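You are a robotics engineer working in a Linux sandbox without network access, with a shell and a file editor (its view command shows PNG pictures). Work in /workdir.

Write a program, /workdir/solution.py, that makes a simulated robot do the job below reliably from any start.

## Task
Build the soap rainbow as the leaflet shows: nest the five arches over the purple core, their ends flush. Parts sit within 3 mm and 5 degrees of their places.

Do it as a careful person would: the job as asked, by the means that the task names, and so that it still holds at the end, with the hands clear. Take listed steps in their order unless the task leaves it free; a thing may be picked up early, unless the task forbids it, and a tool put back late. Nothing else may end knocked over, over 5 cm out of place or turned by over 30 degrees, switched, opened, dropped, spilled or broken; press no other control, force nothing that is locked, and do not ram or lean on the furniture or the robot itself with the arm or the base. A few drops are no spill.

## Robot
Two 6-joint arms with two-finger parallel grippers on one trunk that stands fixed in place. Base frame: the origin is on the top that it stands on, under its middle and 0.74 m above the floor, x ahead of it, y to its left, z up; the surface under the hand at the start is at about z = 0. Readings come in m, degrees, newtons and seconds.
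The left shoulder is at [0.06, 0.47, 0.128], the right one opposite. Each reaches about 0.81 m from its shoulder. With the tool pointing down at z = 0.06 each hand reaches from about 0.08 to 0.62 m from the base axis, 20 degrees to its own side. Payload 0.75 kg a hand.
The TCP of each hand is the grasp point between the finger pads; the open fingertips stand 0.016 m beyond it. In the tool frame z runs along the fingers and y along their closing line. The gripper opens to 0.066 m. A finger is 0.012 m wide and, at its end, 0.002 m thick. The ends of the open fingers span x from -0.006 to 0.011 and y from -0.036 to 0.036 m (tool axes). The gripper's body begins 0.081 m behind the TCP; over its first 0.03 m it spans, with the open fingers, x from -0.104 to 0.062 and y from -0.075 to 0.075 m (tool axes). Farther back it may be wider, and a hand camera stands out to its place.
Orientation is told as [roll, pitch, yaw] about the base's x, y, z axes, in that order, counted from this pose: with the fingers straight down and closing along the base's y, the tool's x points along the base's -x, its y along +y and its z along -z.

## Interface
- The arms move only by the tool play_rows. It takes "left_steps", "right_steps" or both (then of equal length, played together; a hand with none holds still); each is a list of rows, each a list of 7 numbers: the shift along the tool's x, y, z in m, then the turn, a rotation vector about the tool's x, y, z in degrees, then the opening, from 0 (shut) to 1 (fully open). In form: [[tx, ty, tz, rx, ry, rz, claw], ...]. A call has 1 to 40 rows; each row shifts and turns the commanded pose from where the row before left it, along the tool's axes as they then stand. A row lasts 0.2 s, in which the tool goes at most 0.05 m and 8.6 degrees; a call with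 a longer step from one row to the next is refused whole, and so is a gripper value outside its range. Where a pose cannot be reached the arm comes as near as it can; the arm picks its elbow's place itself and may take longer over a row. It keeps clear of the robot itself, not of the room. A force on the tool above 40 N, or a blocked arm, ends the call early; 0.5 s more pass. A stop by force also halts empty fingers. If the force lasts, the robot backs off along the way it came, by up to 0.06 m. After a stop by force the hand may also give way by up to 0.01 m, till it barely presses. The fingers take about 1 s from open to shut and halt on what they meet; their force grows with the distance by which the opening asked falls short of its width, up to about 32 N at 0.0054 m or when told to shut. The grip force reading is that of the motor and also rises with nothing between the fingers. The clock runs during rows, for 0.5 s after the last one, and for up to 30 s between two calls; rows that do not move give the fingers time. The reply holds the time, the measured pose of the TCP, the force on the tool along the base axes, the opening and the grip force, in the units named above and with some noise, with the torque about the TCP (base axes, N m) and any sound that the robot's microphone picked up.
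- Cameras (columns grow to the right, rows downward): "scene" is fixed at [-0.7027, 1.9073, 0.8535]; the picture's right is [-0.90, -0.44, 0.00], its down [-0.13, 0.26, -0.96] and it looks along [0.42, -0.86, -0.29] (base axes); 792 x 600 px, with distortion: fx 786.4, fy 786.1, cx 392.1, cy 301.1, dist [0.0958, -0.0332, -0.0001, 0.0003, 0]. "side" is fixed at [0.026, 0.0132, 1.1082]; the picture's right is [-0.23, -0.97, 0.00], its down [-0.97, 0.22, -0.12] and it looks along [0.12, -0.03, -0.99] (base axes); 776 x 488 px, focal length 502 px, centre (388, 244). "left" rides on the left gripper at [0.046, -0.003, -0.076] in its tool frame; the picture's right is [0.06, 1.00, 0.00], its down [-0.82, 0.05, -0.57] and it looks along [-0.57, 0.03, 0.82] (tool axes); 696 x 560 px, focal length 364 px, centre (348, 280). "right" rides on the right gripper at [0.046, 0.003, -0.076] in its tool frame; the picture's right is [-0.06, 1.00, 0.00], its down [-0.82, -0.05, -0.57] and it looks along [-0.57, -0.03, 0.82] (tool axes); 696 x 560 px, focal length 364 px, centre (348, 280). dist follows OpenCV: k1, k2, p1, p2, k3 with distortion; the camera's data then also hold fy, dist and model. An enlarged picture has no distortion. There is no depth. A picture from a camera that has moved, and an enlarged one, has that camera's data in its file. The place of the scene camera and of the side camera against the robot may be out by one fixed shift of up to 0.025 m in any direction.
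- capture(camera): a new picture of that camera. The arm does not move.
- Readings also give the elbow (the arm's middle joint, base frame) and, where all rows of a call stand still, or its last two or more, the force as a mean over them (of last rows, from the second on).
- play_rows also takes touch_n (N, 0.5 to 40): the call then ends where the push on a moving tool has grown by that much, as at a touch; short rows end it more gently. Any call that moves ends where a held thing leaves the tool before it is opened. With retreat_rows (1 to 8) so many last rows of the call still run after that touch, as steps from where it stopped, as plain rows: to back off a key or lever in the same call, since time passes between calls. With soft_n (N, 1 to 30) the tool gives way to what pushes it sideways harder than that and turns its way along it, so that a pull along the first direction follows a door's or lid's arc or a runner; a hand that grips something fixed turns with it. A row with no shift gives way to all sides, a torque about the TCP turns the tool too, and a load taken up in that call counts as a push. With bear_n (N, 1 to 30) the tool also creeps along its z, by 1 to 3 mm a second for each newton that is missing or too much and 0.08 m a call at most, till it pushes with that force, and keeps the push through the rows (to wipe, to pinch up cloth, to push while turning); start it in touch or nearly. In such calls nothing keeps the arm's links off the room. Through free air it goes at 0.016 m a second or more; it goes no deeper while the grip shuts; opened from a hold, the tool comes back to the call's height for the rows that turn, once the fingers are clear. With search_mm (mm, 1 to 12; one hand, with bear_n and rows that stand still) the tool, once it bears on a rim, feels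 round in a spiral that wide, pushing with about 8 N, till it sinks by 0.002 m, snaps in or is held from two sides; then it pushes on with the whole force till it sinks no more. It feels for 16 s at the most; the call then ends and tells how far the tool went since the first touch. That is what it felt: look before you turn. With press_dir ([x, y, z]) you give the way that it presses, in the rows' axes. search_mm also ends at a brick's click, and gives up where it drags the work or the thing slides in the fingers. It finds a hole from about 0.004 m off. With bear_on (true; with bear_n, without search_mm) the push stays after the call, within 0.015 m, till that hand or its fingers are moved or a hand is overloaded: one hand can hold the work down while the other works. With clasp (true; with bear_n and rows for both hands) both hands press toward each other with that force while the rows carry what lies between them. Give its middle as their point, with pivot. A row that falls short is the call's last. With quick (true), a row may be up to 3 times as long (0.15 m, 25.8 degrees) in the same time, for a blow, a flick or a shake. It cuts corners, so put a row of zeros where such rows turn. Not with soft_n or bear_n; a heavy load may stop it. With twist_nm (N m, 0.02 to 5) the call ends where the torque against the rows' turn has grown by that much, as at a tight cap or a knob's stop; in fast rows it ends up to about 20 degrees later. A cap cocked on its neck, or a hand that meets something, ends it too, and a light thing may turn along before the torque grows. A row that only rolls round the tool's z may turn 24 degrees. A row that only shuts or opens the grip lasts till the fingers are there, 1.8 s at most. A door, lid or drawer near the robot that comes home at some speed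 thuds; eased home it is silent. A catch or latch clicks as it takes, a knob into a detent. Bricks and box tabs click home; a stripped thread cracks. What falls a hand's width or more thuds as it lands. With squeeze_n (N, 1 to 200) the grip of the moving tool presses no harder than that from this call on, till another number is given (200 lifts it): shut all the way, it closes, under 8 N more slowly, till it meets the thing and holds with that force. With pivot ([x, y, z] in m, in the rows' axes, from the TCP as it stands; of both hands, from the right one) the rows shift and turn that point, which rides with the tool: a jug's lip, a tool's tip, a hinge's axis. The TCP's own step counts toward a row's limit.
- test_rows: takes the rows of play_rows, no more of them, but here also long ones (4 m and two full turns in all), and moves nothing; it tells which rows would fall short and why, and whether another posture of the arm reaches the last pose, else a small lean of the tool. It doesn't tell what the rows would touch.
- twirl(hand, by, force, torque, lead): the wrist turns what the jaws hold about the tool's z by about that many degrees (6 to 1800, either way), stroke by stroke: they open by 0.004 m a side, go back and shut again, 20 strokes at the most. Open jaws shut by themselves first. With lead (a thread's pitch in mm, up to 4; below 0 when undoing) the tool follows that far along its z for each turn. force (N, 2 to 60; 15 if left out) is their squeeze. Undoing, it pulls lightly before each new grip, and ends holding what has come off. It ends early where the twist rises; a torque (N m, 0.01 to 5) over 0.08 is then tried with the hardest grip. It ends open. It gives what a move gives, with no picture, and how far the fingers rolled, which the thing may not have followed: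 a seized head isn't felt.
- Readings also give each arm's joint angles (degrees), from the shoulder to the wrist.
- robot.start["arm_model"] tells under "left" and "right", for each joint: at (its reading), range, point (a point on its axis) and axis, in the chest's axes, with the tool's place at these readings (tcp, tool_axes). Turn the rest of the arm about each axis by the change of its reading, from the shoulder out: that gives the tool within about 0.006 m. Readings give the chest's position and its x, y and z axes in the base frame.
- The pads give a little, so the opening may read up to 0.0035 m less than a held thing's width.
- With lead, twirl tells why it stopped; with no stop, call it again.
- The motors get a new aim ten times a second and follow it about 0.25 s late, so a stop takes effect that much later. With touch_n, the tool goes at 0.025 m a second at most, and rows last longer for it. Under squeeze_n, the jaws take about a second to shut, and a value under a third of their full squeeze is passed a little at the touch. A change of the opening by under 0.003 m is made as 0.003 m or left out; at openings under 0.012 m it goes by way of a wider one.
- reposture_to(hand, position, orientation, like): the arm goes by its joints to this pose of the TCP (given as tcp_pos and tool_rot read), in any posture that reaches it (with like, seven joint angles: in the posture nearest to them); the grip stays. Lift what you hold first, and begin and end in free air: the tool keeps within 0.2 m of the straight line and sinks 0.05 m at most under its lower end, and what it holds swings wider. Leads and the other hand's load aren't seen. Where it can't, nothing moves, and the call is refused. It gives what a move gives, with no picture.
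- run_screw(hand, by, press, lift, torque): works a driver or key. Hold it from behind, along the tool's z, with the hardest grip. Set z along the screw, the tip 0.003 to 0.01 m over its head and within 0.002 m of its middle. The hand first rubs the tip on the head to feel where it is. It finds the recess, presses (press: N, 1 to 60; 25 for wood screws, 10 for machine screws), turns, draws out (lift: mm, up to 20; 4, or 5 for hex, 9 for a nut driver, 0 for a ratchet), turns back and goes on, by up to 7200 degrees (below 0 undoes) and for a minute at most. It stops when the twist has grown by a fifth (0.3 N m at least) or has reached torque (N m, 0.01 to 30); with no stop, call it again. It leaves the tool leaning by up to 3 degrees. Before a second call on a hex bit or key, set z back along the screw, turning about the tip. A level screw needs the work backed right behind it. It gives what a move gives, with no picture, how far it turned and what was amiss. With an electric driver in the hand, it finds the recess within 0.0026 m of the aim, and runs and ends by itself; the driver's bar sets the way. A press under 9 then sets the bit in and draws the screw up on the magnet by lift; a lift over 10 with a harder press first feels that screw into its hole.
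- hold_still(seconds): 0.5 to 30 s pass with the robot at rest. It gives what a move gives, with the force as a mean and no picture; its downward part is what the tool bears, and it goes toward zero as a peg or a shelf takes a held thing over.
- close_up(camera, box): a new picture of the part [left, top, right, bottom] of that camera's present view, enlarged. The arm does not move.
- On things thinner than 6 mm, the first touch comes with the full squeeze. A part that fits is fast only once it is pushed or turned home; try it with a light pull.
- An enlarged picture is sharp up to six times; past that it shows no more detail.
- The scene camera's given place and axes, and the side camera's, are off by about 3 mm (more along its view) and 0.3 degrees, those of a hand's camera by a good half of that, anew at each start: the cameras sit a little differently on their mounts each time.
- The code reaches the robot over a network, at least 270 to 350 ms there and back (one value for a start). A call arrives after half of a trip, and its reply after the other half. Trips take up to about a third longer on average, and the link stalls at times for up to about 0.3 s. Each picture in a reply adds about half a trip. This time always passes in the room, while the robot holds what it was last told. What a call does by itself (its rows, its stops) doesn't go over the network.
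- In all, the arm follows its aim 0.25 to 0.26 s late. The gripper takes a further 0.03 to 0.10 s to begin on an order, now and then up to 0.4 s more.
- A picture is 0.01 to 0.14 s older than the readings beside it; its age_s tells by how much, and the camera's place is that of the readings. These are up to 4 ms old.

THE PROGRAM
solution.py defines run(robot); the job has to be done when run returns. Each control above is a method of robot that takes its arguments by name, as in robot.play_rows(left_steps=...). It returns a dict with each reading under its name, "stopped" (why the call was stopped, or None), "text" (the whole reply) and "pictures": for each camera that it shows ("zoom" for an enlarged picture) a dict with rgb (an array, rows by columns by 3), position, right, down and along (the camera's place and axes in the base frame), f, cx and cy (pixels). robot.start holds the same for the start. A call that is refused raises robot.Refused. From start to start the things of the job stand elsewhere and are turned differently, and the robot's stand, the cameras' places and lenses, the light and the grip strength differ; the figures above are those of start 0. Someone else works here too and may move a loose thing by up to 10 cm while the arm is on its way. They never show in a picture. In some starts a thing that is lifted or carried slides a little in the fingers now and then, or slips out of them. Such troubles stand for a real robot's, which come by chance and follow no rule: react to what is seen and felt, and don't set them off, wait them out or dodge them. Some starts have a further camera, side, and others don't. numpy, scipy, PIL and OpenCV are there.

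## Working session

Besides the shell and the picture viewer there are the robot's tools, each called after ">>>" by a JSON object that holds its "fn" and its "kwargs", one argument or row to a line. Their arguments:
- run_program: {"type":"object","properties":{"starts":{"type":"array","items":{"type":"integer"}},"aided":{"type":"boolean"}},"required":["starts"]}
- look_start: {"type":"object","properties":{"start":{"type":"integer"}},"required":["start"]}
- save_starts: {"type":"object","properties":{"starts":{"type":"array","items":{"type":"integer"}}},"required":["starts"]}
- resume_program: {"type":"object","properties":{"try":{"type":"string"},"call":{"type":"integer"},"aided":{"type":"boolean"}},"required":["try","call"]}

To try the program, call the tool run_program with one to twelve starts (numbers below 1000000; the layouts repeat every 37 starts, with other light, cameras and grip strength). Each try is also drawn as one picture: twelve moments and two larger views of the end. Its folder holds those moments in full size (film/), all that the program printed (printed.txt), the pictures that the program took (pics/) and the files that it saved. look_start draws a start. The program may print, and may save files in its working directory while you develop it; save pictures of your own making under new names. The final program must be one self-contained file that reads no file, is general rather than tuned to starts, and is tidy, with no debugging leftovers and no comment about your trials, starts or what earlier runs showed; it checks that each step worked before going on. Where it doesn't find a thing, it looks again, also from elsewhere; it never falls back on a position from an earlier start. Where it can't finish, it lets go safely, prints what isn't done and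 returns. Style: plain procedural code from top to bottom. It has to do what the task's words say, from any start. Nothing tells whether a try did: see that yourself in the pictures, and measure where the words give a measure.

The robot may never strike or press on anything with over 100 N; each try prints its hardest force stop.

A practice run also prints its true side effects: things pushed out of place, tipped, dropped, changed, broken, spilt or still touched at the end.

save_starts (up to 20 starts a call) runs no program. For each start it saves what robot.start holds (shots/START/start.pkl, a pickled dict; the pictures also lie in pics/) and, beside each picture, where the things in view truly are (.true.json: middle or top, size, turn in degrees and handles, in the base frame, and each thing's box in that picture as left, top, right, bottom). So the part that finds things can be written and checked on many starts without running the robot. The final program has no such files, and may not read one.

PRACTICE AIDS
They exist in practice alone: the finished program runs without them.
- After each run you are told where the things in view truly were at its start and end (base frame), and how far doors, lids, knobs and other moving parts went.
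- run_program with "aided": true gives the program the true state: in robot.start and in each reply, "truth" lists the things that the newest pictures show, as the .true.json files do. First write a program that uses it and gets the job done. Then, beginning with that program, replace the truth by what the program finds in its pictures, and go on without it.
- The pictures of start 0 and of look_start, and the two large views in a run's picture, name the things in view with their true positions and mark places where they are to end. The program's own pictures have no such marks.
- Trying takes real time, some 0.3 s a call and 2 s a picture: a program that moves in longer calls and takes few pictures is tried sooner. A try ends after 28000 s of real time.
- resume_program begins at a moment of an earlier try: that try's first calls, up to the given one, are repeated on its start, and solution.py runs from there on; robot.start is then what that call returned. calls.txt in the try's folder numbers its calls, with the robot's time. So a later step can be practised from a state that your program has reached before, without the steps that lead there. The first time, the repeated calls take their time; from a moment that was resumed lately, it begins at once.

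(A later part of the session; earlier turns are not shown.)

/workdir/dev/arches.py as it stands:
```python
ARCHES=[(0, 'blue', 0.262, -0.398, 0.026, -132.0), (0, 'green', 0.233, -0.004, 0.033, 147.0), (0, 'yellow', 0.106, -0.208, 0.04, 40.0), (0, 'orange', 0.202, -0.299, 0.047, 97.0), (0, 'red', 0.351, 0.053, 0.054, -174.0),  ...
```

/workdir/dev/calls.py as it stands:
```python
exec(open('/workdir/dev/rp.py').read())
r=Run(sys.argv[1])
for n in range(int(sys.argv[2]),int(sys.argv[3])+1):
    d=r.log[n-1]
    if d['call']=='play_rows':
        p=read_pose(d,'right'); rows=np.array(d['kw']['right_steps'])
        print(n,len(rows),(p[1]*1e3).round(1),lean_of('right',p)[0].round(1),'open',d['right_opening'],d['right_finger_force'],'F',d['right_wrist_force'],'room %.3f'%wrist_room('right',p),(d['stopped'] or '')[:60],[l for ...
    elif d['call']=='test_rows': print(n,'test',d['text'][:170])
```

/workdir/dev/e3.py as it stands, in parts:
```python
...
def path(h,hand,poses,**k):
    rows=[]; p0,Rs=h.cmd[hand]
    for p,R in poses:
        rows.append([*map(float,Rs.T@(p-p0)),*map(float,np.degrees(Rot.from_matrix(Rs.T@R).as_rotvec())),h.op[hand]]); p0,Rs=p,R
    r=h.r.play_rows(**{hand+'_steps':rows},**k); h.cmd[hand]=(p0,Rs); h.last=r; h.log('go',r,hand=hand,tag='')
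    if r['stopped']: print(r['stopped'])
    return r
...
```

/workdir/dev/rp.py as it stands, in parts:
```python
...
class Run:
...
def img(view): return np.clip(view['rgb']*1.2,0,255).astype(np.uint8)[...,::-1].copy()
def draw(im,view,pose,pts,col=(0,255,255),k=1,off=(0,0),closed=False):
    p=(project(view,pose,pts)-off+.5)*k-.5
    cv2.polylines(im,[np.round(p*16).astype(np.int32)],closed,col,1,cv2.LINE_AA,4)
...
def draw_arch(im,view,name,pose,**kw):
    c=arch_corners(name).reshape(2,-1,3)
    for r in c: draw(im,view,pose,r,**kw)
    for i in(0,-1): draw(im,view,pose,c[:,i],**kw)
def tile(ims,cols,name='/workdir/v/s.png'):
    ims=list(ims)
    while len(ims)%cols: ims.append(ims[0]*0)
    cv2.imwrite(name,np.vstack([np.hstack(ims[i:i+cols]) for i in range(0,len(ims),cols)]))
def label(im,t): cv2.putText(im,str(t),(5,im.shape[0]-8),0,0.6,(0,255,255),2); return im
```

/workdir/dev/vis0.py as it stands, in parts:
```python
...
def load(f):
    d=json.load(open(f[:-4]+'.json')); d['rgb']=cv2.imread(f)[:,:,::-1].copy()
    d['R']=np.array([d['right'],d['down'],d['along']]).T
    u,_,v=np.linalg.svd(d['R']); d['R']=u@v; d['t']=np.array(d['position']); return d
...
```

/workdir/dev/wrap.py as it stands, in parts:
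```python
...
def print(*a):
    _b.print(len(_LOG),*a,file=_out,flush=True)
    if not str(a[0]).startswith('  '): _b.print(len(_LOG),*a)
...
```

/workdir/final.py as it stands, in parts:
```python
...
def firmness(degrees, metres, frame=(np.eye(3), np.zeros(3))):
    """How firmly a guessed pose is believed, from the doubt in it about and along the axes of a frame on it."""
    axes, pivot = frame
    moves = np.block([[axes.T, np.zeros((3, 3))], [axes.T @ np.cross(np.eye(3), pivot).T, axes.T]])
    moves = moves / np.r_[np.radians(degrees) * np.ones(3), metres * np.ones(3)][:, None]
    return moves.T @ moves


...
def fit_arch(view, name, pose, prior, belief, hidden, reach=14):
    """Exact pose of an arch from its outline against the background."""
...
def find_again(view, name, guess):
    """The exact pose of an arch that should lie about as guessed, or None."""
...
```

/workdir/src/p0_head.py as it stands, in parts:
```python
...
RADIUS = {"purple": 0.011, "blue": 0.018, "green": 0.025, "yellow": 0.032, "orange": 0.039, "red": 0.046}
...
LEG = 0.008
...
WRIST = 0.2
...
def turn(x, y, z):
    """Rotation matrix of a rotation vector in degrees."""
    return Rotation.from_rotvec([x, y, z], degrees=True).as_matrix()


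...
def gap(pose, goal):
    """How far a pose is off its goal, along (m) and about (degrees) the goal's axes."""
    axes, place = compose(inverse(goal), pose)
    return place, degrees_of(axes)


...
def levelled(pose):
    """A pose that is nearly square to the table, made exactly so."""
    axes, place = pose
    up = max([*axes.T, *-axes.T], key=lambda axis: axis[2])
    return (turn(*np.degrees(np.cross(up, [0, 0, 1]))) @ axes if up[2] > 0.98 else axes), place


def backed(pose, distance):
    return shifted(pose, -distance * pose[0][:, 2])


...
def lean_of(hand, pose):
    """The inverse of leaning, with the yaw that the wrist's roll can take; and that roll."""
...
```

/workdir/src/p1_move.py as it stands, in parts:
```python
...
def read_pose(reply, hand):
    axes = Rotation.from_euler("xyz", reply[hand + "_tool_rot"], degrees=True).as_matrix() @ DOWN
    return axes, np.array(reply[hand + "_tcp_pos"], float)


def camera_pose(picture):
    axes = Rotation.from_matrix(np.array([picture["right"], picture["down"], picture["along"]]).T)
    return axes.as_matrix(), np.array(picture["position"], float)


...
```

```bash
cd /workdir; python3 dev/calls.py 022_start36 228 276 | cut -c1-260; python3 dev/calls.py 022_start36 428 461 | cut -c1-260; cat dev/rp.py
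```

```text
228 28 [ 332.5 -448.6   48.4] [  39.2  -28.1 -125.3] open 0.0494 19.1 F [-0.4, -1.0, -4.6] room 0.043  ["right joints allow a turn about the tool's z of: [130.0, -220.0]"]
229 27 [ 333.1 -451.7   45.4] [  38.9  -28.  -125.6] open 0.0494 18.7 F [-0.9, -0.6, -3.9] room 0.041  ["right joints allow a turn about the tool's z of: [130.0, -210.0]"]
230 29 [ 335.4 -450.6   36.9] [  39.6  -28.5 -125.6] open 0.0494 18.8 F [-0.9, -2.0, 3.1] room 0.034  ["right joints allow a turn about the tool's z of: [130.0, -210.0]"]
231 7 [ 335.3 -450.4   37.1] [  39.6  -28.6 -125.7] open 0.0661 0.1 F [0.3, -0.2, 1.2] room 0.034  ["right joints allow a turn about the tool's z of: [130.0, -210.0]"]
232 6 [ 313.1 -469.7   64.8] [  41.5  -27.3 -125.3] open 0.0661 0.0 F [1.0, 6.7, -10.2] room 0.047  ["right joints allow a turn about the tool's z of: [130.0, -220.0]"]
233 test every row is in reach
234 test every row is in reach
235 40 [ 313.4 -468.6   93.3] [  42.1  -27.2 -125.5] open 0.0661 0.1 F [-0.9, 1.7, 6.4] room 0.048 stopped in row 3 (right hand): the arm was blocked; the comm 
237 36 [ 357.5 -408.    65.1] [-35.8  25.9  57. ] open 0.0661 0.1 F [-8.7, -3.5, 0.4] room 0.114  ["right joints allow a turn about the tool's z of: [200.0, -140.0]"]
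238 28 [ 354.5 -411.1   58.5] [-36.3  26.1  57.7] open 0.0661 0.0 F [-2.6, -0.9, -0.1] room 0.117  ["right joints allow a turn about the tool's z of: [200.0, -140.0]"]
239 28 [ 359.9 -409.4   60.2] [-36.2  25.3  58. ] open 0.0661 0.1 F [3.1, 1.6, -1.0] room 0.117  ["right joints allow a turn about the tool's z of: [200.0, -140.0]"]
240 27 [ 358.7 -408.7   62.2] [-36.3  25.   58. ] open 0.0661 0.0 F [1.5, 0.6, -1.5] room 0.117  ["right joints allow a turn about the tool's z of: [200.0, -140.0]"]
242 34 [ 347.9 -434.9   39.5] [-38.9  24.8  55.9] open 0.0661 0.0 F [0.2, 0.2, -2.5] room 0.127  ["right joints allow a turn about the tool's z of: [190.0, -150.0]"]
244 7 [ 347.9 -434.9   39.7] [-38.9  24.8  55.9] open 0.0661 0.0 F [0.6, -0.1, -1.6] room 0.127  ["right joints allow a turn about the tool's z of: [190.0, -150.0]"]
245 6 [ 362.4 -411.1   69.9] [-39.   25.2  55.5] open 0.0661 0.0 F [-6.3, -3.8, -1.1] room 0.108  ["right joints allow a turn about the tool's z of: [200.0, -150.0]"]
246 test every row is in reach
247 test every row is in reach
248 test every row is in reach
249 10 [ 362.5 -414.6  146.1] [-10.7  10.9  43. ] open 0.0661 0.1 F [10.4, 3.2, 1.4] room 0.076  ["right joints allow a turn about the tool's z of: [200.0, -140.0]"]
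251 10 [ 320.7 -494.4  138.6] [ 28.9 -11.3  43.5] open 0.0661 0.1 F [1.8, 1.8, 5.1] room 0.072  ["right joints allow a turn about the tool's z of: [260.0, -90.0]"]
253 13 [ 397.6 -476.5  130.2] [21.  29.4 87.2] open 0.0661 0.1 F [-7.3, 0.5, 0.9] room 0.034  ["right joints allow a turn about the tool's z of: [270.0, -70.0]"]
255 test every row is in reach
256 test every row is in reach
257 15 [ 379.6 -374.4  103.8] [-38.5  23.6  57.6] open 0.0661 0.1 F [2.2, 0.8, 3.6] room 0.081  ["right joints allow a turn about the tool's z of: [200.0, -140.0]"]
259 6 [ 365.1 -408.3   66.2] [-38.8  25.3  56.2] open 0.0661 0.0 F [10.5, 5.4, -1.8] room 0.109  ["right joints allow a turn about the tool's z of: [200.0, -150.0]"]
260 28 [ 361.8 -416.    62. ] [-38.7  25.3  55.6] open 0.0661 0.1 F [-0.4, -0.5, -1.6] room 0.114  ["right joints allow a turn about the tool's z of: [200.0, -150.0]"]
262 33 [ 349.4 -435.7   39.4] [-38.4  24.6  55.7] open 0.0661 0.0 F [3.5, 1.7, -2.4] room 0.126  ["right joints allow a turn about the tool's z of: [190.0, -150.0]"]
264 7 [ 349.3 -435.7   39.5] [-38.4  24.6  55.7] open 0.0661 0.0 F [3.3, 0.8, -1.7] room 0.126  ["right joints allow a turn about the tool's z of: [190.0, -150.0]"]
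265 6 [ 364.5 -411.1   71.6] [-38.5  25.1  55.2] open 0.0661 0.1 F [-6.4, -3.5, -1.8] room 0.108  ["right joints allow a turn about the tool's z of: [200.0, -150.0]"]
266 test every row is in reach
267 test every row is in reach
268 test every row is in reach
269 10 [ 365.7 -423.   145.4] [-10.7  11.2  42.7] open 0.0661 0.1 F [9.4, 2.9, 0.0] room 0.075  ["right joints allow a turn about the tool's z of: [200.0, -140.0]"]
271 10 [ 327.1 -494.5  141.3] [ 28.9 -10.6  45.9] open 0.0661 0.2 F [4.7, 8.1, 11.0] room 0.068  ["right joints allow a turn about the tool's z of: [260.0, -90.0]"]
273 13 [ 326.  -494.3  137.2] [28.7 -8.7 47.1] open 0.0661 0.1 F [6.1, -3.1, -0.5] room 0.066 stopped in row 3 (right hand): the arm was blocked; the comm 
275 test every row is in reach
276 test every row is in reach
428 7 [ 349.9 -433.9   40.2] [-38.2  24.9  55.6] open 0.0661 0.0 F [1.5, 1.0, -2.1] room 0.127  ["right joints allow a turn about the tool's z of: [190.0, -150.0]"]
429 6 [ 364.  -411.1   72.1] [-38.4  25.6  54.8] open 0.0661 0.1 F [-5.1, -2.7, -3.1] room 0.106  ["right joints allow a turn about the tool's z of: [200.0, -150.0]"]
430 test every row is in reach
431 test every row is in reach
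432 test every row is in reach
433 10 [ 364.7 -423.3  147.2] [-10.7  10.8  42.8] open 0.0661 0.1 F [10.0, 3.6, 1.4] room 0.075  ["right joints allow a turn about the tool's z of: [200.0, -140.0]"]
435 10 [ 324.3 -495.8  141.2] [ 28.6 -10.9  45.5] open 0.0661 0.1 F [4.3, 6.1, 7.6] room 0.070  ["right joints allow a turn about the tool's z of: [260.0, -90.0]"]
437 13 [ 322.9 -494.2  138. ] [28.9 -9.4 46.6] open 0.0661 0.1 F [4.5, -2.4, -1.4] room 0.068 stopped in row 2 (right hand): the arm was blocked (forearm  
439 test every row is in reach
440 test every row is in reach
441 16 [ 379.8 -374.3  106.3] [-37.8  24.9  55.8] open 0.0661 0.0 F [2.1, 2.1, 4.2] room 0.077  ["right joints allow a turn about the tool's z of: [200.0, -150.0]"]
443 6 [ 365.2 -408.2   66.2] [-38.6  25.3  56.1] open 0.0661 0.0 F [9.7, 5.4, -2.5] room 0.109  ["right joints allow a turn about the tool's z of: [200.0, -150.0]"]
444 28 [ 361.8 -415.9   62.6] [-38.7  25.   55.6] open 0.0661 0.0 F [1.9, 1.4, -0.8] room 0.114  ["right joints allow a turn about the tool's z of: [200.0, -150.0]"]
446 33 [ 349.4 -434.6   39.8] [-38.5  25.1  55.7] open 0.0661 0.0 F [1.5, 0.3, -1.2] room 0.127  ["right joints allow a turn about the tool's z of: [190.0, -150.0]"]
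448 7 [ 349.6 -434.5   39.9] [-38.4  25.1  55.6] open 0.049 18.7 F [-0.2, 0.2, -0.2] room 0.127  ["right joints allow a turn about the tool's z of: [190.0, -150.0]"]
450 test every row is in reach
451 4 [ 346.1 -436.3   63.5] [-38.8  25.9  55.5] open 0.049 19.2 F [-0.6, -0.1, -6.1] room 0.121  ["right joints allow a turn about the tool's z of: [200.0, -150.0]"]
452 19 [ 262.1 -433.1   42.9] [44.1 -1.8 88.4] open 0.049 18.9 F [0.9, -1.2, 4.0] room 0.042  ["right joints allow a turn about the tool's z of: [230.0, -30.0]"]
454 28 [ 259.2 -433.3   32.5] [44.5 -1.7 87.8] open 0.049 18.8 F [-3.2, 0.8, -0.1] room 0.036  ["right joints allow a turn about the tool's z of: [230.0, -20.0]"]
455 29 [ 262.2 -432.2   21.2] [44.8 -1.7 88. ] open 0.049 18.8 F [2.9, -1.0, 4.1] room 0.029  ["right joints allow a turn about the tool's z of: [230.0, -20.0]"]
456 7 [ 262.4 -432.2   21.3] [44.8 -1.7 87.8] open 0.0661 0.0 F [0.4, -0.1, 0.6] room 0.029  ["right joints allow a turn about the tool's z of: [230.0, -20.0]"]
457 6 [ 252.6 -447.7   47.7] [46.7  1.3 89.3] open 0.0661 0.0 F [2.1, 12.1, -18.4] room 0.033  ["right joints allow a turn about the tool's z of: [320.0, -20.0]"]
458 test every row is in reach
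459 test every row is in reach
460 24 [ 254.2 -448.9   56. ] [46.1  1.  89.7] open 0.0661 0.2 F [1.3, -0.5, 3.9] room 0.039 stopped in row 2 (right hand): the arm was blocked; the comm 
import pickle,glob,sys,time,os
SRC='/workdir/'+os.environ.get('SRC','src')+'/'
exec(''.join(open(SRC+f).read() for f in sorted(os.listdir(SRC)) if f.endswith('.py')))
np.set_printoptions(linewidth=200,suppress=True,precision=2)
class Run:
    def __init__(s,name):
        s.dir='/workdir/runs/'+name; s.start,s.log=pickle.load(open(s.dir+'/log.pkl','rb'))
        s.caps=[i+1 for i,d in enumerate(s.log) if d['call']=='capture']
        f=sorted(x for x in glob.glob(s.dir+'/pics/*_right.png')+glob.glob(s.dir+'/pics/*_left.png') if not os.path.basename(x).startswith('000'))
        f.sort(key=lambda x:int(os.path.basename(x).split('_')[0]))
        s.file=dict(zip(s.caps,f))
    def capture(s,camera): return {'pictures':{camera:s.pic}}
    def arm(s,n):
        d=s.log[n-1]; hand=list(d['cams'])[0]
        s.pic=dict(d['cams'][hand],rgb=cv2.imread(s.file[n])[...,::-1].copy())
        rep=next((x for x in s.log[n-1::-1] if hand+'_tcp_pos' in x),s.start)
        return dict(d['arm'],robot=s,hand=hand,reply=rep,claw=1.0,aim=read_pose(rep,hand))
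    def view(s,n): return look(s.arm(n))
    def truth(s,n,name):
        for t in s.log[n-1].get('truth',[]):
            if name in t['name'] and ('arch' in t['name'] or 'mould' in t['name']): return t
def img(view): return np.clip(view['rgb']*1.2,0,255).astype(np.uint8)[...,::-1].copy()
def draw(im,view,pose,pts,col=(0,255,255),k=1,off=(0,0),closed=False):
    p=(project(view,pose,pts)-off+.5)*k-.5
    cv2.polylines(im,[np.round(p*16).astype(np.int32)],closed,col,1,cv2.LINE_AA,4)
def crop(view,box,k):
    return cv2.resize(img(view)[box[1]:box[3],box[0]:box[2]],None,fx=k,fy=k,interpolation=cv2.INTER_CUBIC)
def draw_arch(im,view,name,pose,**kw):
    c=arch_corners(name).reshape(2,-1,3)
    for r in c: draw(im,view,pose,r,**kw)
    for i in(0,-1): draw(im,view,pose,c[:,i],**kw)
def tile(ims,cols,name='/workdir/v/s.png'):
    ims=list(ims)
    while len(ims)%cols: ims.append(ims[0]*0)
    cv2.imwrite(name,np.vstack([np.hstack(ims[i:i+cols]) for i in range(0,len(ims),cols)]))
def label(im,t): cv2.putText(im,str(t),(5,im.shape[0]-8),0,0.6,(0,255,255),2); return im
```

```bash
cd /workdir; cat > dev/blocked.py <<'E'
exec(open('/workdir/dev/rp.py').read())
rows=[]
for d in sorted(glob.glob('/workdir/runs/0*_start*')):
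    try: start,log=pickle.load(open(d+'/log.pkl','rb'))
    except Exception: continue
    lo=(0,)
    for n,x in enumerate(log,1):
        if x['call']=='play_rows' and 'right_steps' in x['kw']:
            p=read_pose(x,'right'); w=backed(p,WRIST)[1]
            if x['stopped'] and 'left the' not in x['stopped'] and 'slip' not in x['stopped']:
                print(os.path.basename(d),n,'tcp',(p[1]*1e3).round(),'wrist',(w*1e3).round(),'elbow',np.round(np.array(x['right_elbow'])*1e3),lean_of('right',p)[0].round(),x['right_wrist_force'],x['stopped'][:90])
            if w[1]<-0.55 and not x['stopped']: rows.append((w[1],os.path.basename(d),n,(w*1e3).round(),np.round(np.array(x['right_elbow'])*1e3),x['right_wrist_force']))
print()
for r in sorted(rows,key=lambda r:r[0])[:50]: print(*r[1:])
E
python3 dev/blocked.py | cut -c1-230
```

```text
Traceback (most recent call last):
  File "/workdir/dev/blocked.py", line 8, in <module>
    if x['call']=='play_rows' and 'right_steps' in x['kw']:
       ~^^^^^^^^
KeyError: 'call'
```

View /workdir/start0/pics/000_scene.png

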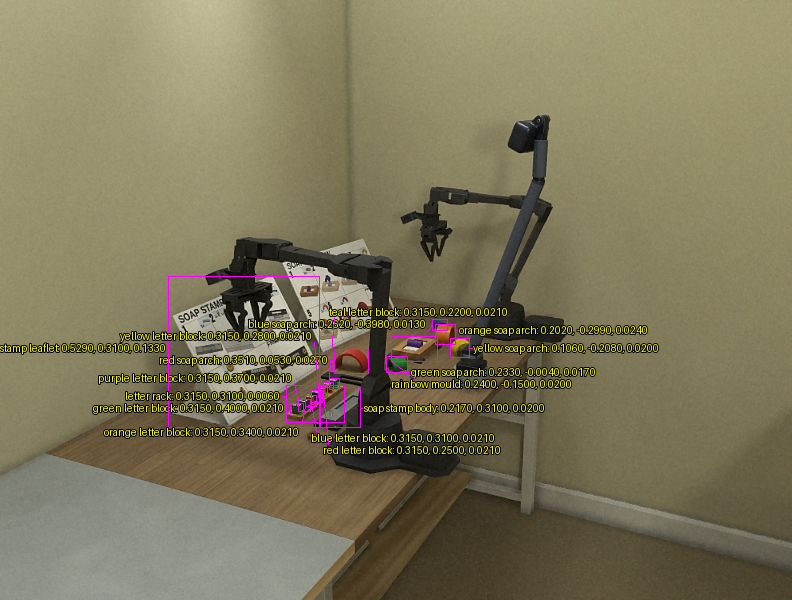

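View /workdir/start0/pics/000_side.png

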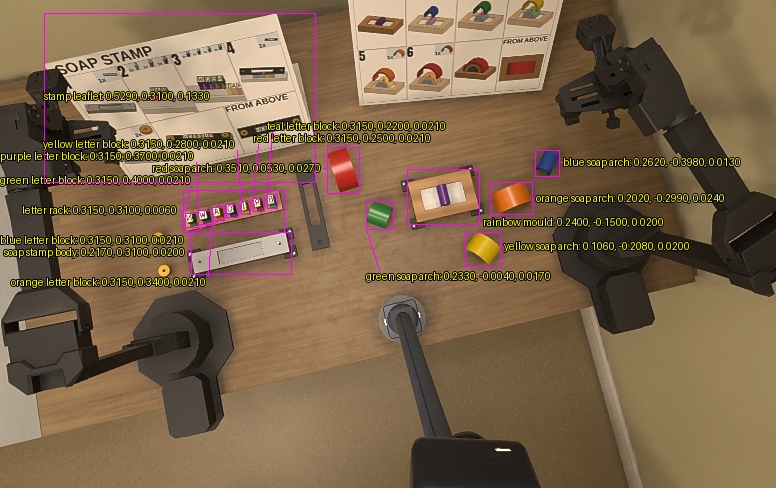

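```bash
cd /workdir; sed -i "s/if x\['call'\]=='play_rows'/if x.get('call')=='play_rows'/" dev/blocked.py; python3 dev/blocked.py | cut -c1-230
```

```text
012_start16 149 tcp [ 199. -378.  240.] wrist [ 198. -373.  440.] elbow [ -45. -544.  405.] [-1. -0. 94.] [-1.4, 0.8, -4.1] stopped in row 5 (right hand): the arm was blocked (upper arm on something outside); the c
022_start35 94 tcp [ 334. -472.  140.] wrist [ 403. -588.  287.] elbow [ 148. -500.  419.] [ 37.  22. -56.] [9.8, -1.9, -0.4] stopped in row 21 (right hand): the arm was blocked; the commanded pose is now the measure
022_start35 107 tcp [ 339. -474.  132.] wrist [ 418. -588.  276.] elbow [ 165. -504.  413.] [ 36.  25. -51.] [-2.2, 2.0, -3.6] stopped in row 15 (right hand): the arm was blocked; the commanded pose is now the measure
022_start36 102 tcp [ 248. -448.   32.] wrist [ 255. -594.  168.] elbow [ 123. -510.  425.] [47.  2. 90.] [-2.0, 2.6, -2.2] stopped in row 5 (right hand): the arm was blocked (hand on something outside); the comman
022_start36 105 tcp [ 246. -448.   88.] wrist [ 252. -592.  225.] elbow [  70. -476.  434.] [46.  2. 89.] [0.3, -0.6, 4.3] stopped in row 5 (right hand): the arm was blocked; the commanded pose is now the measured
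022_start36 123 tcp [ 247. -496.  146.] wrist [ 225. -591.  321.] elbow [  -2. -425.  424.] [28. -6. -0.] [0.5, -1.5, 0.5] stopped in row 8 (right hand): the arm was blocked (forearm on something outside); the com
022_start36 235 tcp [ 313. -469.   93.] wrist [ 230. -598.  221.] elbow [  61. -470.  434.] [  42.  -27. -125.] [-0.9, 1.7, 6.4] stopped in row 3 (right hand): the arm was blocked; the commanded pose is now the measured
022_start36 273 tcp [ 326. -494.  137.] wrist [ 297. -590.  310.] elbow [  53. -466.  434.] [29. -9. 47.] [6.1, -3.1, -0.5] stopped in row 3 (right hand): the arm was blocked; the commanded pose is now the measured
022_start36 295 tcp [ 324. -495.  136.] wrist [ 293. -590.  309.] elbow [  51. -465.  434.] [29. -9. 47.] [4.9, -3.2, -1.0] stopped in row 3 (right hand): the arm was blocked; the commanded pose is now the measured
022_start36 315 tcp [ 325. -493.  136.] wrist [ 297. -590.  308.] elbow [  54. -467.  434.] [29. -9. 47.] [4.0, -2.0, -1.1] stopped in row 3 (right hand): the arm was blocked; the commanded pose is now the measured
022_start36 334 tcp [ 323. -499.  142.] wrist [ 291. -590.  317.] elbow [  46. -463.  433.] [ 27. -10.  44.] [-4.8, 1.5, -2.0] stopped in row 10 (right hand): the arm was blocked; the commanded pose is now the measure
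022_start36 357 tcp [ 326. -493.  135.] wrist [ 296. -590.  307.] elbow [  54. -467.  434.] [29. -9. 46.] [6.5, -1.1, -0.8] stopped in row 3 (right hand): the arm was blocked; the commanded pose is now the measured
022_start36 375 tcp [ 324. -499.  142.] wrist [ 290. -591.  317.] elbow [  45. -462.  433.] [ 27. -10.  44.] [-4.0, 1.0, -1.3] stopped in row 10 (right hand): the arm was blocked; the commanded pose is now the measure
022_start36 395 tcp [ 325. -499.  142.] wrist [ 293. -591.  317.] elbow [  47. -463.  434.] [ 27. -10.  44.] [-4.1, 1.6, -1.8] stopped in row 10 (right hand): the arm was blocked; the commanded pose is now the measure
022_start36 417 tcp [ 325. -494.  137.] wrist [ 297. -590.  310.] elbow [  54. -467.  434.] [29. -8. 47.] [6.3, -1.1, -0.6] stopped in row 3 (right hand): the arm was blocked; the commanded pose is now the measured
022_start36 437 tcp [ 323. -494.  138.] wrist [ 292. -590.  311.] elbow [  49. -464.  434.] [29. -9. 47.] [4.5, -2.4, -1.4] stopped in row 2 (right hand): the arm was blocked (forearm on something outside); the com
022_start36 460 tcp [ 254. -449.   56.] wrist [ 257. -593.  195.] elbow [ 100. -495.  430.] [46.  1. 90.] [1.3, -0.5, 3.9] stopped in row 2 (right hand): the arm was blocked; the commanded pose is now the measured

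022_start36 232 [ 229. -597.  194.] [  84. -488.  432.] [1.0, 6.7, -10.2]
022_start36 78 [ 214. -594.  202.] [  66. -475.  434.] [11.5, 24.6, -18.7]
022_start36 457 [ 257. -593.  185.] [ 108. -500.  428.] [2.1, 12.1, -18.4]
022_start36 101 [ 254. -593.  164.] [ 127. -512.  423.] [-0.8, 1.1, 1.2]
022_start36 100 [ 254. -593.  164.] [ 127. -512.  423.] [0.6, 1.6, 6.7]
022_start36 97 [ 254. -593.  186.] [ 106. -499.  429.] [2.6, -0.3, 4.0]
022_start36 99 [ 254. -592.  174.] [ 117. -506.  427.] [5.0, -3.6, -5.1]
022_start36 435 [ 288. -591.  313.] [  45. -462.  433.] [4.3, 6.1, 7.6]
022_start36 293 [ 290. -591.  312.] [  47. -463.  434.] [5.6, 8.1, 8.7]
022_start36 355 [ 291. -591.  312.] [  48. -464.  434.] [4.0, 7.2, 9.5]
022_start36 271 [ 292. -591.  313.] [  48. -464.  434.] [4.7, 8.1, 11.0]
022_start36 251 [ 283. -591.  310.] [  43. -461.  433.] [1.8, 1.8, 5.1]
022_start36 415 [ 291. -590.  315.] [  47. -463.  434.] [3.2, 8.6, 11.1]
022_start36 313 [ 291. -590.  312.] [  48. -464.  434.] [2.2, 9.6, 10.9]
022_start10 51 [ 288. -589.  272.] [  65. -472.  434.] [0.3, 0.1, 4.0]
022_start36 76 [ 226. -585.  179.] [  92. -492.  431.] [1.0, -2.5, 2.4]
022_start36 77 [ 226. -583.  179.] [  92. -492.  431.] [2.8, -2.6, 0.1]
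022_start36 74 [ 226. -583.  188.] [  83. -485.  433.] [0.9, -1.6, -5.0]
022_start36 72 [ 227. -583.  201.] [  70. -477.  434.] [1.0, -2.7, 4.8]
022_start36 75 [ 224. -583.  190.] [  80. -484.  433.] [-0.7, 2.5, -0.3]
019_start29 591 [ 407. -583.  249.] [ 168. -505.  412.] [1.5, -0.3, 4.4]
022_start35 109 [ 393. -581.  215.] [ 175. -508.  409.] [2.1, 0.4, 4.2]
022_start35 110 [ 389. -579.  204.] [ 179. -509.  407.] [1.2, -0.9, -2.6]
022_start35 310 [ 270. -577.  263.] [  50. -465.  434.] [1.4, -0.9, 3.9]
016_start8 193 [ 274. -577.  274.] [  47. -464.  434.] [0.9, -0.3, 4.6]
016_start8 170 [ 277. -577.  279.] [  46. -463.  434.] [0.6, -0.2, 3.9]
019_start29 610 [ 362. -577.  278.] [ 117. -490.  428.] [1.3, 0.5, 4.3]
022_start35 111 [ 391. -574.  199.] [ 184. -509.  405.] [-0.5, 1.1, -1.1]
022_start35 323 [ 273. -574.  258.] [  55. -467.  434.] [0.9, -0.1, 3.2]
022_start36 454 [ 254. -573.  175.] [ 112. -498.  428.] [-3.2, 0.8, -0.1]
022_start36 455 [ 257. -573.  163.] [ 126. -505.  425.] [2.9, -1.0, 4.1]
022_start36 456 [ 257. -573.  163.] [ 126. -505.  425.] [0.4, -0.1, 0.6]
022_start36 230 [ 247. -573.  169.] [ 115. -500.  427.] [-0.9, -2.0, 3.1]
022_start36 231 [ 247. -573.  169.] [ 115. -500.  427.] [0.3, -0.2, 1.2]
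022_start35 570 [ 252. -573.  260.] [  36. -457.  433.] [1.6, 0.2, 4.5]
022_start36 452 [ 256. -572.  187.] [ 101. -492.  430.] [0.9, -1.2, 4.0]
022_start36 229 [ 246. -572.  179.] [ 102. -493.  430.] [-0.9, -0.6, -3.9]
019_start29 569 [ 438. -570.  248.] [ 190. -504.  403.] [0.6, -0.6, 3.7]
022_start36 228 [ 246. -570.  182.] [  99. -491.  431.] [-0.4, -1.0, -4.6]
019_start29 546 [ 423. -567.  244.] [ 180. -502.  408.] [1.6, -0.5, 4.7]
019_start29 565 [ 355. -566.  276.] [ 110. -486.  429.] [1.8, 0.7, 3.5]
022_start35 306 [ 257. -566.  284.] [  21. -451.  431.] [1.0, 0.1, 4.0]
022_start35 336 [ 225. -566.  273.] [   3. -437.  427.] [1.7, 0.3, 3.1]
022_start10 157 [ 422. -565.  120.] [ 250. -520.  362.] [-6.4, 2.6, 3.6]
022_start10 93 [ 291. -562.  204.] [ 107. -489.  430.] [-0.5, 0.8, -6.0]
022_start35 345 [ 256. -562.  285.] [  18. -451.  430.] [1.6, 1.0, 4.2]
022_start36 564 [ 278. -562.  257.] [  55. -468.  434.] [1.2, 1.0, 5.0]
022_start36 226 [ 244. -560.  201.] [  74. -477.  433.] [2.8, 0.9, 6.1]
022_start35 231 [ 339. -558.  242.] [ 115. -487.  428.] [1.4, 0.0, 3.2]
022_start36 47 [ 426. -558.  139.] [ 240. -513.  371.] [-8.1, 2.8, 1.1]
```

```bash
cd /workdir; cat > dev/wall.py <<'E'
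exec(open('/workdir/dev/rp.py').read())
import json
ims=[]
for s in (0,3,5,8,11,16,20,23,26,29,33,36):
    st=pickle.load(open(f'/workdir/shots/{s}/start.pkl','rb'))
    p=st['pictures']['right']; rgb=np.array(p['rgb'])
    view={'camera':camera_pose(p),'f':p['f'],'centre':np.array([p['cx'],p['cy']])}
    im=rgb[...,::-1].copy()
    for y,c in((-.55,(0,255,0)),(-.6,(0,255,255)),(-.65,(0,0,255))):
        draw(im,view,(np.eye(3),np.zeros(3)),np.array([[x,y,0] for x in np.linspace(.1,.5,9)]),c)
    ims.append(label(cv2.resize(im,None,fx=.5,fy=.5,interpolation=cv2.INTER_AREA),s))
tile(ims,4)
E
python3 dev/wall.py
```

```text
(no output)
```

View /workdir/v/s.png

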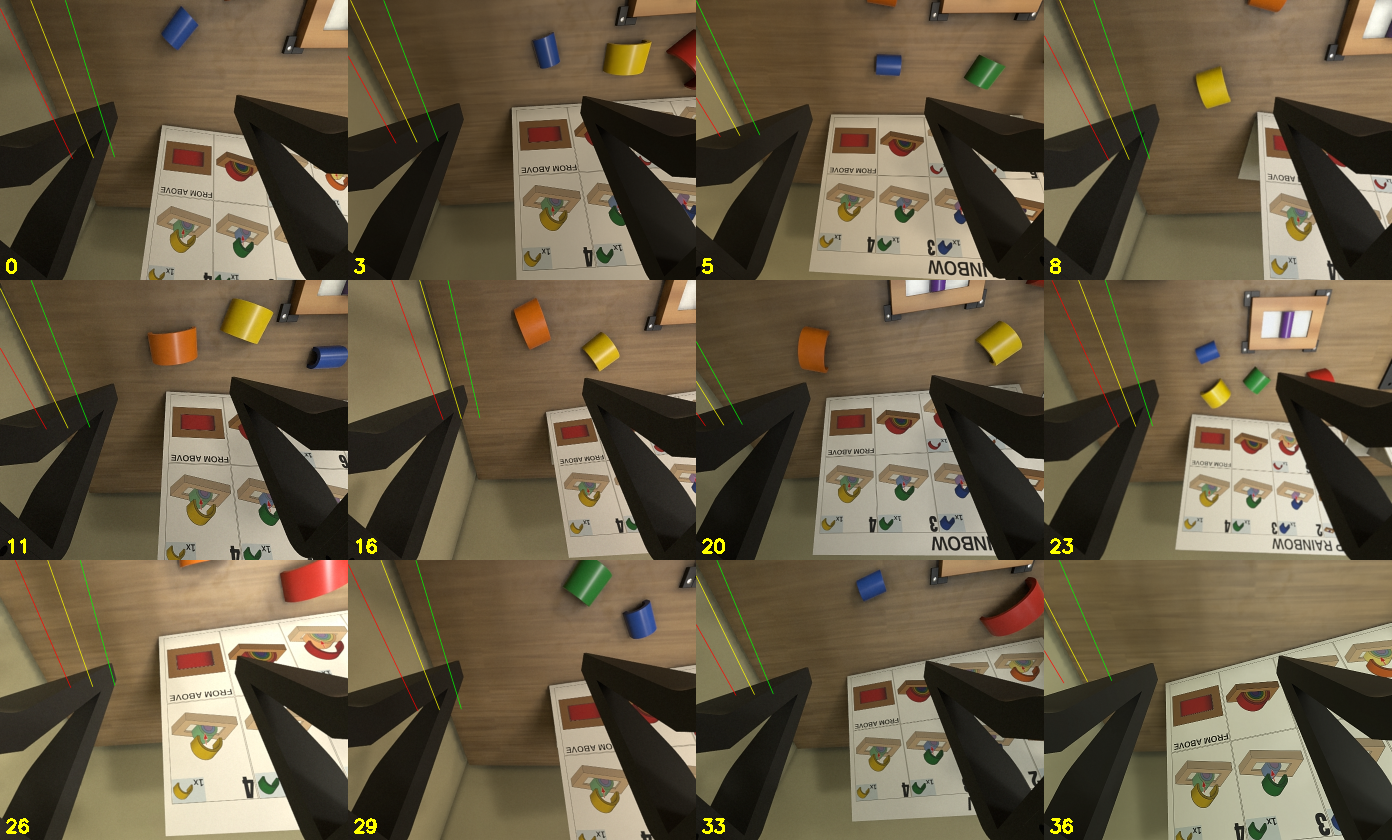

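```bash
cd /workdir; cat > dev/t1.py <<'E'
exec(open('/workdir/dev/rp.py').read())
r=Run('022_start36'); ims=[]
for a,b in((261,263),(445,447)):
    v0=r.view(a); v=r.view(b)
    axes=turn(0,0,148)@turn(90,0,0); guess=(axes,np.array([.347,-.438,.025])-axes[:,2]*(RADIUS['green']-LEG)/2)
    p0=find_again(v0,'green',guess); print(p0 and p0[1])
    g=levelled(p0); vertical = np.abs(g[0][2]) > 0.98
    belief = firmness(np.where(vertical, 12, [3, 1.5, 3] if vertical.any() else 6), np.where(vertical, 0.005, 0.015))
    fits=[fit_arch(v,'green',g,g,belief,v['fingers'],k) for k in(12,30)]
    print([(np.round(gap(p,g)[0]*1e3,1),np.round(gap(p,g)[1],1),m) for p,m in fits])
    for vv,p in((v0,p0),(v,fits[0][0])):
        im=img(vv); draw_arch(im,vv,'green',p); im[vv['fingers']>0]//=2; ims.append(im)
tile(ims,2)
E
python3 dev/t1.py; python3 -c "
import sys; sys.path.insert(0,'dev')
from arches import ARCHES
import numpy as np
a=np.array([r[2:4] for r in ARCHES]); print(a.min(0),a.max(0)); print(sorted(a[:,1])[:10])"
```

```text
[ 0.34 -0.45  0.02]
[(array([ 0.7, -0.4, -1.7]), array([ 4.1, -0.2, -0.6]), np.float64(0.5091575091575091)), (array([ 0.7, -0.4, -1.8]), array([ 4.4, -0.2, -0.6]), np.float64(0.47794117647058826))]
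[ 0.34 -0.45  0.02]
[(array([ 0.6,  0.1, -1.2]), array([ 3.3,  0.9, -0.6]), np.float64(0.5225563909774437)), (array([ 0.5, -0.1, -1.3]), array([ 3.7, -0.8, -0.6]), np.float64(0.47191011235955055))]
[ 0.027 -0.438] [0.398 0.129]
[np.float64(-0.438), np.float64(-0.405), np.float64(-0.405), np.float64(-0.398), np.float64(-0.375), np.float64(-0.374), np.float64(-0.358), np.float64(-0.358), np.float64(-0.357), np.float64(-0.357)]
```

View /workdir/v/s.png

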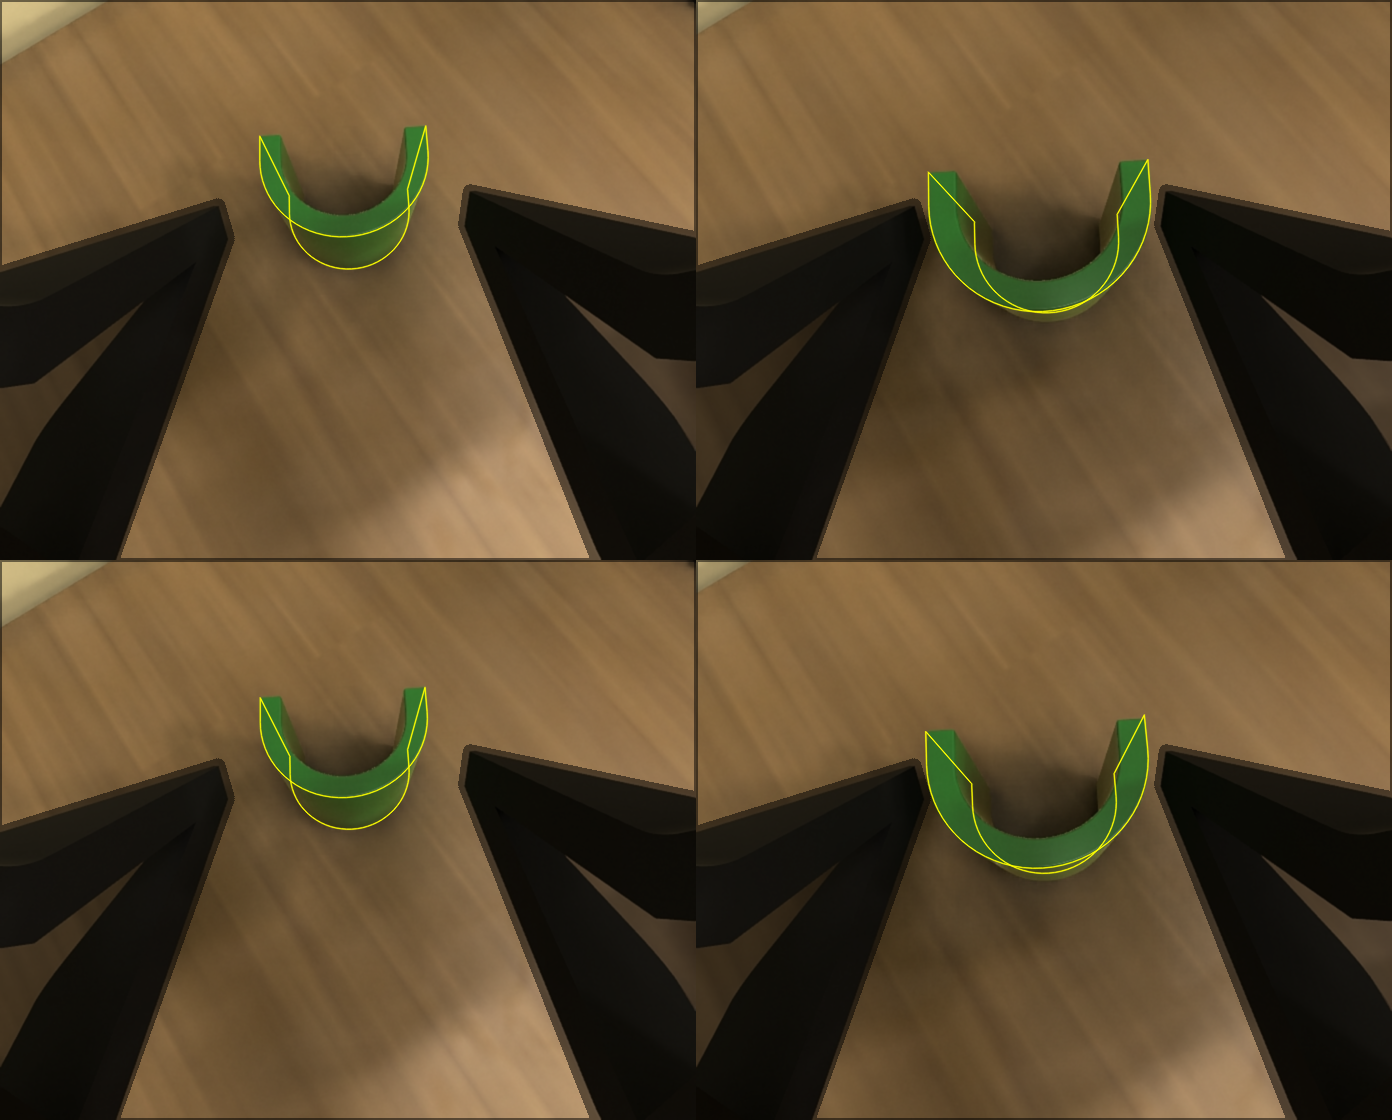

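```bash
cd /workdir; for d in runs/01[4-9]_* runs/02*; do [ -f $d/dev.txt ] && grep -B1 "again [a-z]* None" $d/dev.txt | grep -v '^--' | paste - - | awk -v d=$d '{print d, $0}' | sed 's/\.0\b//g' | cut -c6-200; done | grep -v "022_start36" | head -50; cat dev/ed.py; cat dev/body.py | head -40
```

```text
014_start2 65   grip green ('move', 72, 'lean', [5, 9, 105], 'd', [-0.66, 0.14, 0.74], 'close', [-0.1, -1, 0.1], 1)	67   again green None ([0.151, -0.277, 0.017], -77, 0)
014_start2 271   grip red ('nest', 14, 'lean', [0, 0, 89], 'd', [-0, -0, 1], 'close', [0, 1, 0], 1)	273   again red None ([0.239, -0.201, 0.047], 90, 0)
014_start20 503   grip red ('twist', 85, 'lean', [13, -9, 147], 'd', [-0, 0.28, 0.96], 'close', [0, 1, -0.3], 1)	505   again red None ([0.325, 0.049, 0.027], -33, 169)
014_start20 532   grip red ('move', 37, 'lean', [7, -4, 147], 'd', [-0, 0.14, 0.99], 'close', [0, 1, -0.1], 1)	534   again red None ([0.325, 0.049, 0.027], -33, 169)
014_start20 566   grip red ('move', 134, 'lean', [33, 31, -47], 'd', [-0.16, -0.71, 0.69], 'close', [-1, 0, -0.2], 0.4)	568   again red None ([0.374, -0.353, 0.023], 33, 90)
014_start20 578   grip red ('move', 132, 'lean', [20, 26, -42], 'd', [0.16, 0.71, 0.69], 'close', [1, -0, -0.2], 0.4)	580   again red None ([0.374, -0.353, 0.023], 33, 90)
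014_start20 590   grip red ('move', 132, 'lean', [23, 25, -49], 'd', [0.16, 0.71, 0.69], 'close', [1, -0, -0.2], 0.4)	592   again red None ([0.374, -0.353, 0.023], 33, 90)
014_start20 604   again red ([381, -341, 19], 'yaw36 up[0.1, 0.99, 0.07]') ([0.374, -0.353, 0.023], 33, 90)	607   again red None ([0.374, -0.353, 0.023], 33, 90)
014_start20 621   again red ([385, -346, 29], 'yaw31 up[0.09, 1, -0.01]') ([0.374, -0.353, 0.023], 33, 90)	624   again red None ([0.374, -0.353, 0.023], 33, 90)
014_start20 638   again red ([385, -346, 29], 'yaw32 up[0.09, 1, -0.01]') ([0.374, -0.353, 0.023], 33, 90)	642   again red None ([0.374, -0.353, 0.023], 33, 90)
014_start4 169   again orange ([284, -328, 24], 'yaw101 up[-0.02, -0.01, 1]') ([0.283, -0.328, 0.024], -79, 0)	173   again orange None ([0.2, -0.335, 0.024], -81, 0)
014_start7 78   again green ([110, 122, 15], 'yaw32 up[0, -0.01, 1]') ([0.105, 0.12, 0.017], -146, 0)	83   again green None ([0.101, 0.023, 0.017], -142, 0)
015_start3 28   again blue ([324, -298, 12], 'yaw106 up[0.02, 0.02, 1]') ([0.326, -0.293, 0.013], 106, 0)	31   again blue None ([0.313, -0.363, 0.013], 101, 0)
016_start11 57   again green ([363, 41, 15], 'yaw-10 up[-0.04, -0, 1]') ([0.365, 0.036, 0.017], -10, 0)	62   again green None ([0.429, 0.109, 0.017], -16, 0)
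017_start19 153   again orange ([337, -302, 24], 'yaw125 up[-0.03, 0, 1]') ([0.337, -0.302, 0.024], -55, 0)	157   again orange None ([0.252, -0.33, 0.024], -64, 0)
017_start22 95   again yellow ([287, 32, 20], 'yaw28 up[-0.01, -0.01, 1]') ([0.282, 0.037, 0.02], 29, 0)	99   again yellow None ([0.334, 0.045, 0.02], 20, 0)
018_start25 30   again blue ([220, -290, 13], 'yaw74 up[0, 0.01, 1]') ([0.221, -0.292, 0.013], -106, 0)	33   again blue None ([0.193, -0.354, 0.013], -103, 0)
018_start27 48   grip blue r ('nest', 0, 'lean', [0, 0, 180], 'd', [-0, -0, 1], 'close', [-0, -1, 0], 1)	50   again blue None ([0.162, -0.242, 0.013], 1, 0)
019_start29 306   again red ([301, -307, 23], 'yaw-89 up[-0.02, -1, 0.02]') ([0.3, -0.311, 0.023], -88, 90)	308   again red None ([0.301, -0.312, 0.023], -88, 90)
019_start29 461   again red ([337, -341, 22], 'yaw35 up[-0.03, 1, -0.05]') ([0.334, -0.344, 0.023], -146, 90)	463   again red None ([0.338, -0.349, 0.023], -146, 90)
019_start29 483   again red ([342, -347, 21], 'yaw34 up[-0.04, 1, -0.06]') ([0.339, -0.349, 0.023], -147, 90)	486   again red None ([0.344, -0.359, 0.023], -148, 90)
019_start29 528   again red ([349, -363, 20], 'yaw27 up[-0.05, 1, -0.06]') ([0.345, -0.366, 0.023], -155, 90)	532   again red None ([0.349, -0.368, 0.023], -155, 91)
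019_start29 553   again red ([353, -376, 21], 'yaw24 up[-0.03, 1, -0.05]') ([0.349, -0.378, 0.023], -158, 90)	555   again red None ([0.352, -0.382, 0.023], -158, 90)
019_start31 88   grip blue r ('nest', 54, 'lean', [0, 0, 92], 'd', [-0, -0, 1], 'close', [0, 1, 0], 1)	90   again blue None ([0.247, -0.236, 0.015], 94, 128)
020_start32 84   grip blue r ('nest', 1, 'lean', [0, 0, 140], 'd', [-0, -0, 1], 'close', [0, 1, 0], 1)	86   again blue None ([0.157, -0.287, 0.013], 138, 0)
020_start34 98   again green ([86, -64, 8], 'yaw100 up[-0.01, -0.02, 1]') ([0.085, -0.062, 0.017], -80, 0)	102   again green None ([0.057, -0.117, 0.017], -94, 0)
022_start35 94 move cut short: stopped in row 21 (right hand): the arm was blocked; the commanded pose is now the measured one	95   again blue None ([0.305, -0.431, 0.023], 32, 90)
022_start35 309   grip yellow r ('move', 331, 'lean', [45, -3, 86], 'd', [-0, -0.71, -0.71], 'close', [1, 0, -0], 0.45)	311   again yellow None ([0.266, -0.349, 0.02], -5, 169)
022_start35 322   grip yellow r ('move', 331, 'lean', [45, -3, -94], 'd', [-0, -0.71, -0.71], 'close', [-1, -0, 0], 0.45)	324   again yellow None ([0.266, -0.349, 0.02], -5, 169)
022_start35 335   grip yellow r ('move', 339, 'lean', [41, -12, -90], 'd', [-0, 0.71, -0.71], 'close', [1, 0, 0], 0.45)	337   again yellow None ([0.266, -0.349, 0.02], -5, 169)
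022_start35 569   grip red r ('move', 330, 'lean', [43, -14, -108], 'd', [-0, -0.71, -0.71], 'close', [-1, -0, 0], 0.45)	571   again red None ([0.289, -0.345, 0.027], -19, 169)
def edit(f,*pairs):
    f='/workdir/src/'+f; p=open(f).read()
    for a,b in pairs:
        if isinstance(a,tuple): a=p[p.index(a[0]):p.index(a[1]) if a[1] else None]
        assert p.count(a)>=1,(f,a)
        p=p.replace(a,b)
    open(f,'w').write(p)
exec(open('/workdir/dev/rp.py').read())
import re,collections
D=pickle.load(open('/workdir/runs/021_start34/body.pkl','rb')); S=[]
for d in D:
    m=re.search(r'\(row (\d+): (.*?); short by (\S+) m',d['text'])
    if m: d['r']=.3-.01*(int(m[1])-d['n']); d['why']=m[2]; d['short']=float(m[3])
    else: d['r']=.04; d['why']='ok'; d['short']=0
    d['P']=lambda r,d=d:(d['axes'],np.r_[SHOULDERS['right'][:2]+turn(0,0,d['az'])[:2,0]*r,d['z']])
if __name__=='__main__':
    print(collections.Counter(d['why'] for d in D))
    for d in D[:6]: print(d['text'][:250])
    for why in set(d['why'] for d in D):
        E=[d for d in D if d['why']==why and d['r']<.3]
        if len(E)>3: print(why,len(E),'room at first failing row',np.percentile([wrist_room('right',d['P'](d['r'])) for d in E],[0,5,25,50,75,95,100])*1e3,'short',np.percentile([d['short'] for d in E],[5,50,95]))
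```

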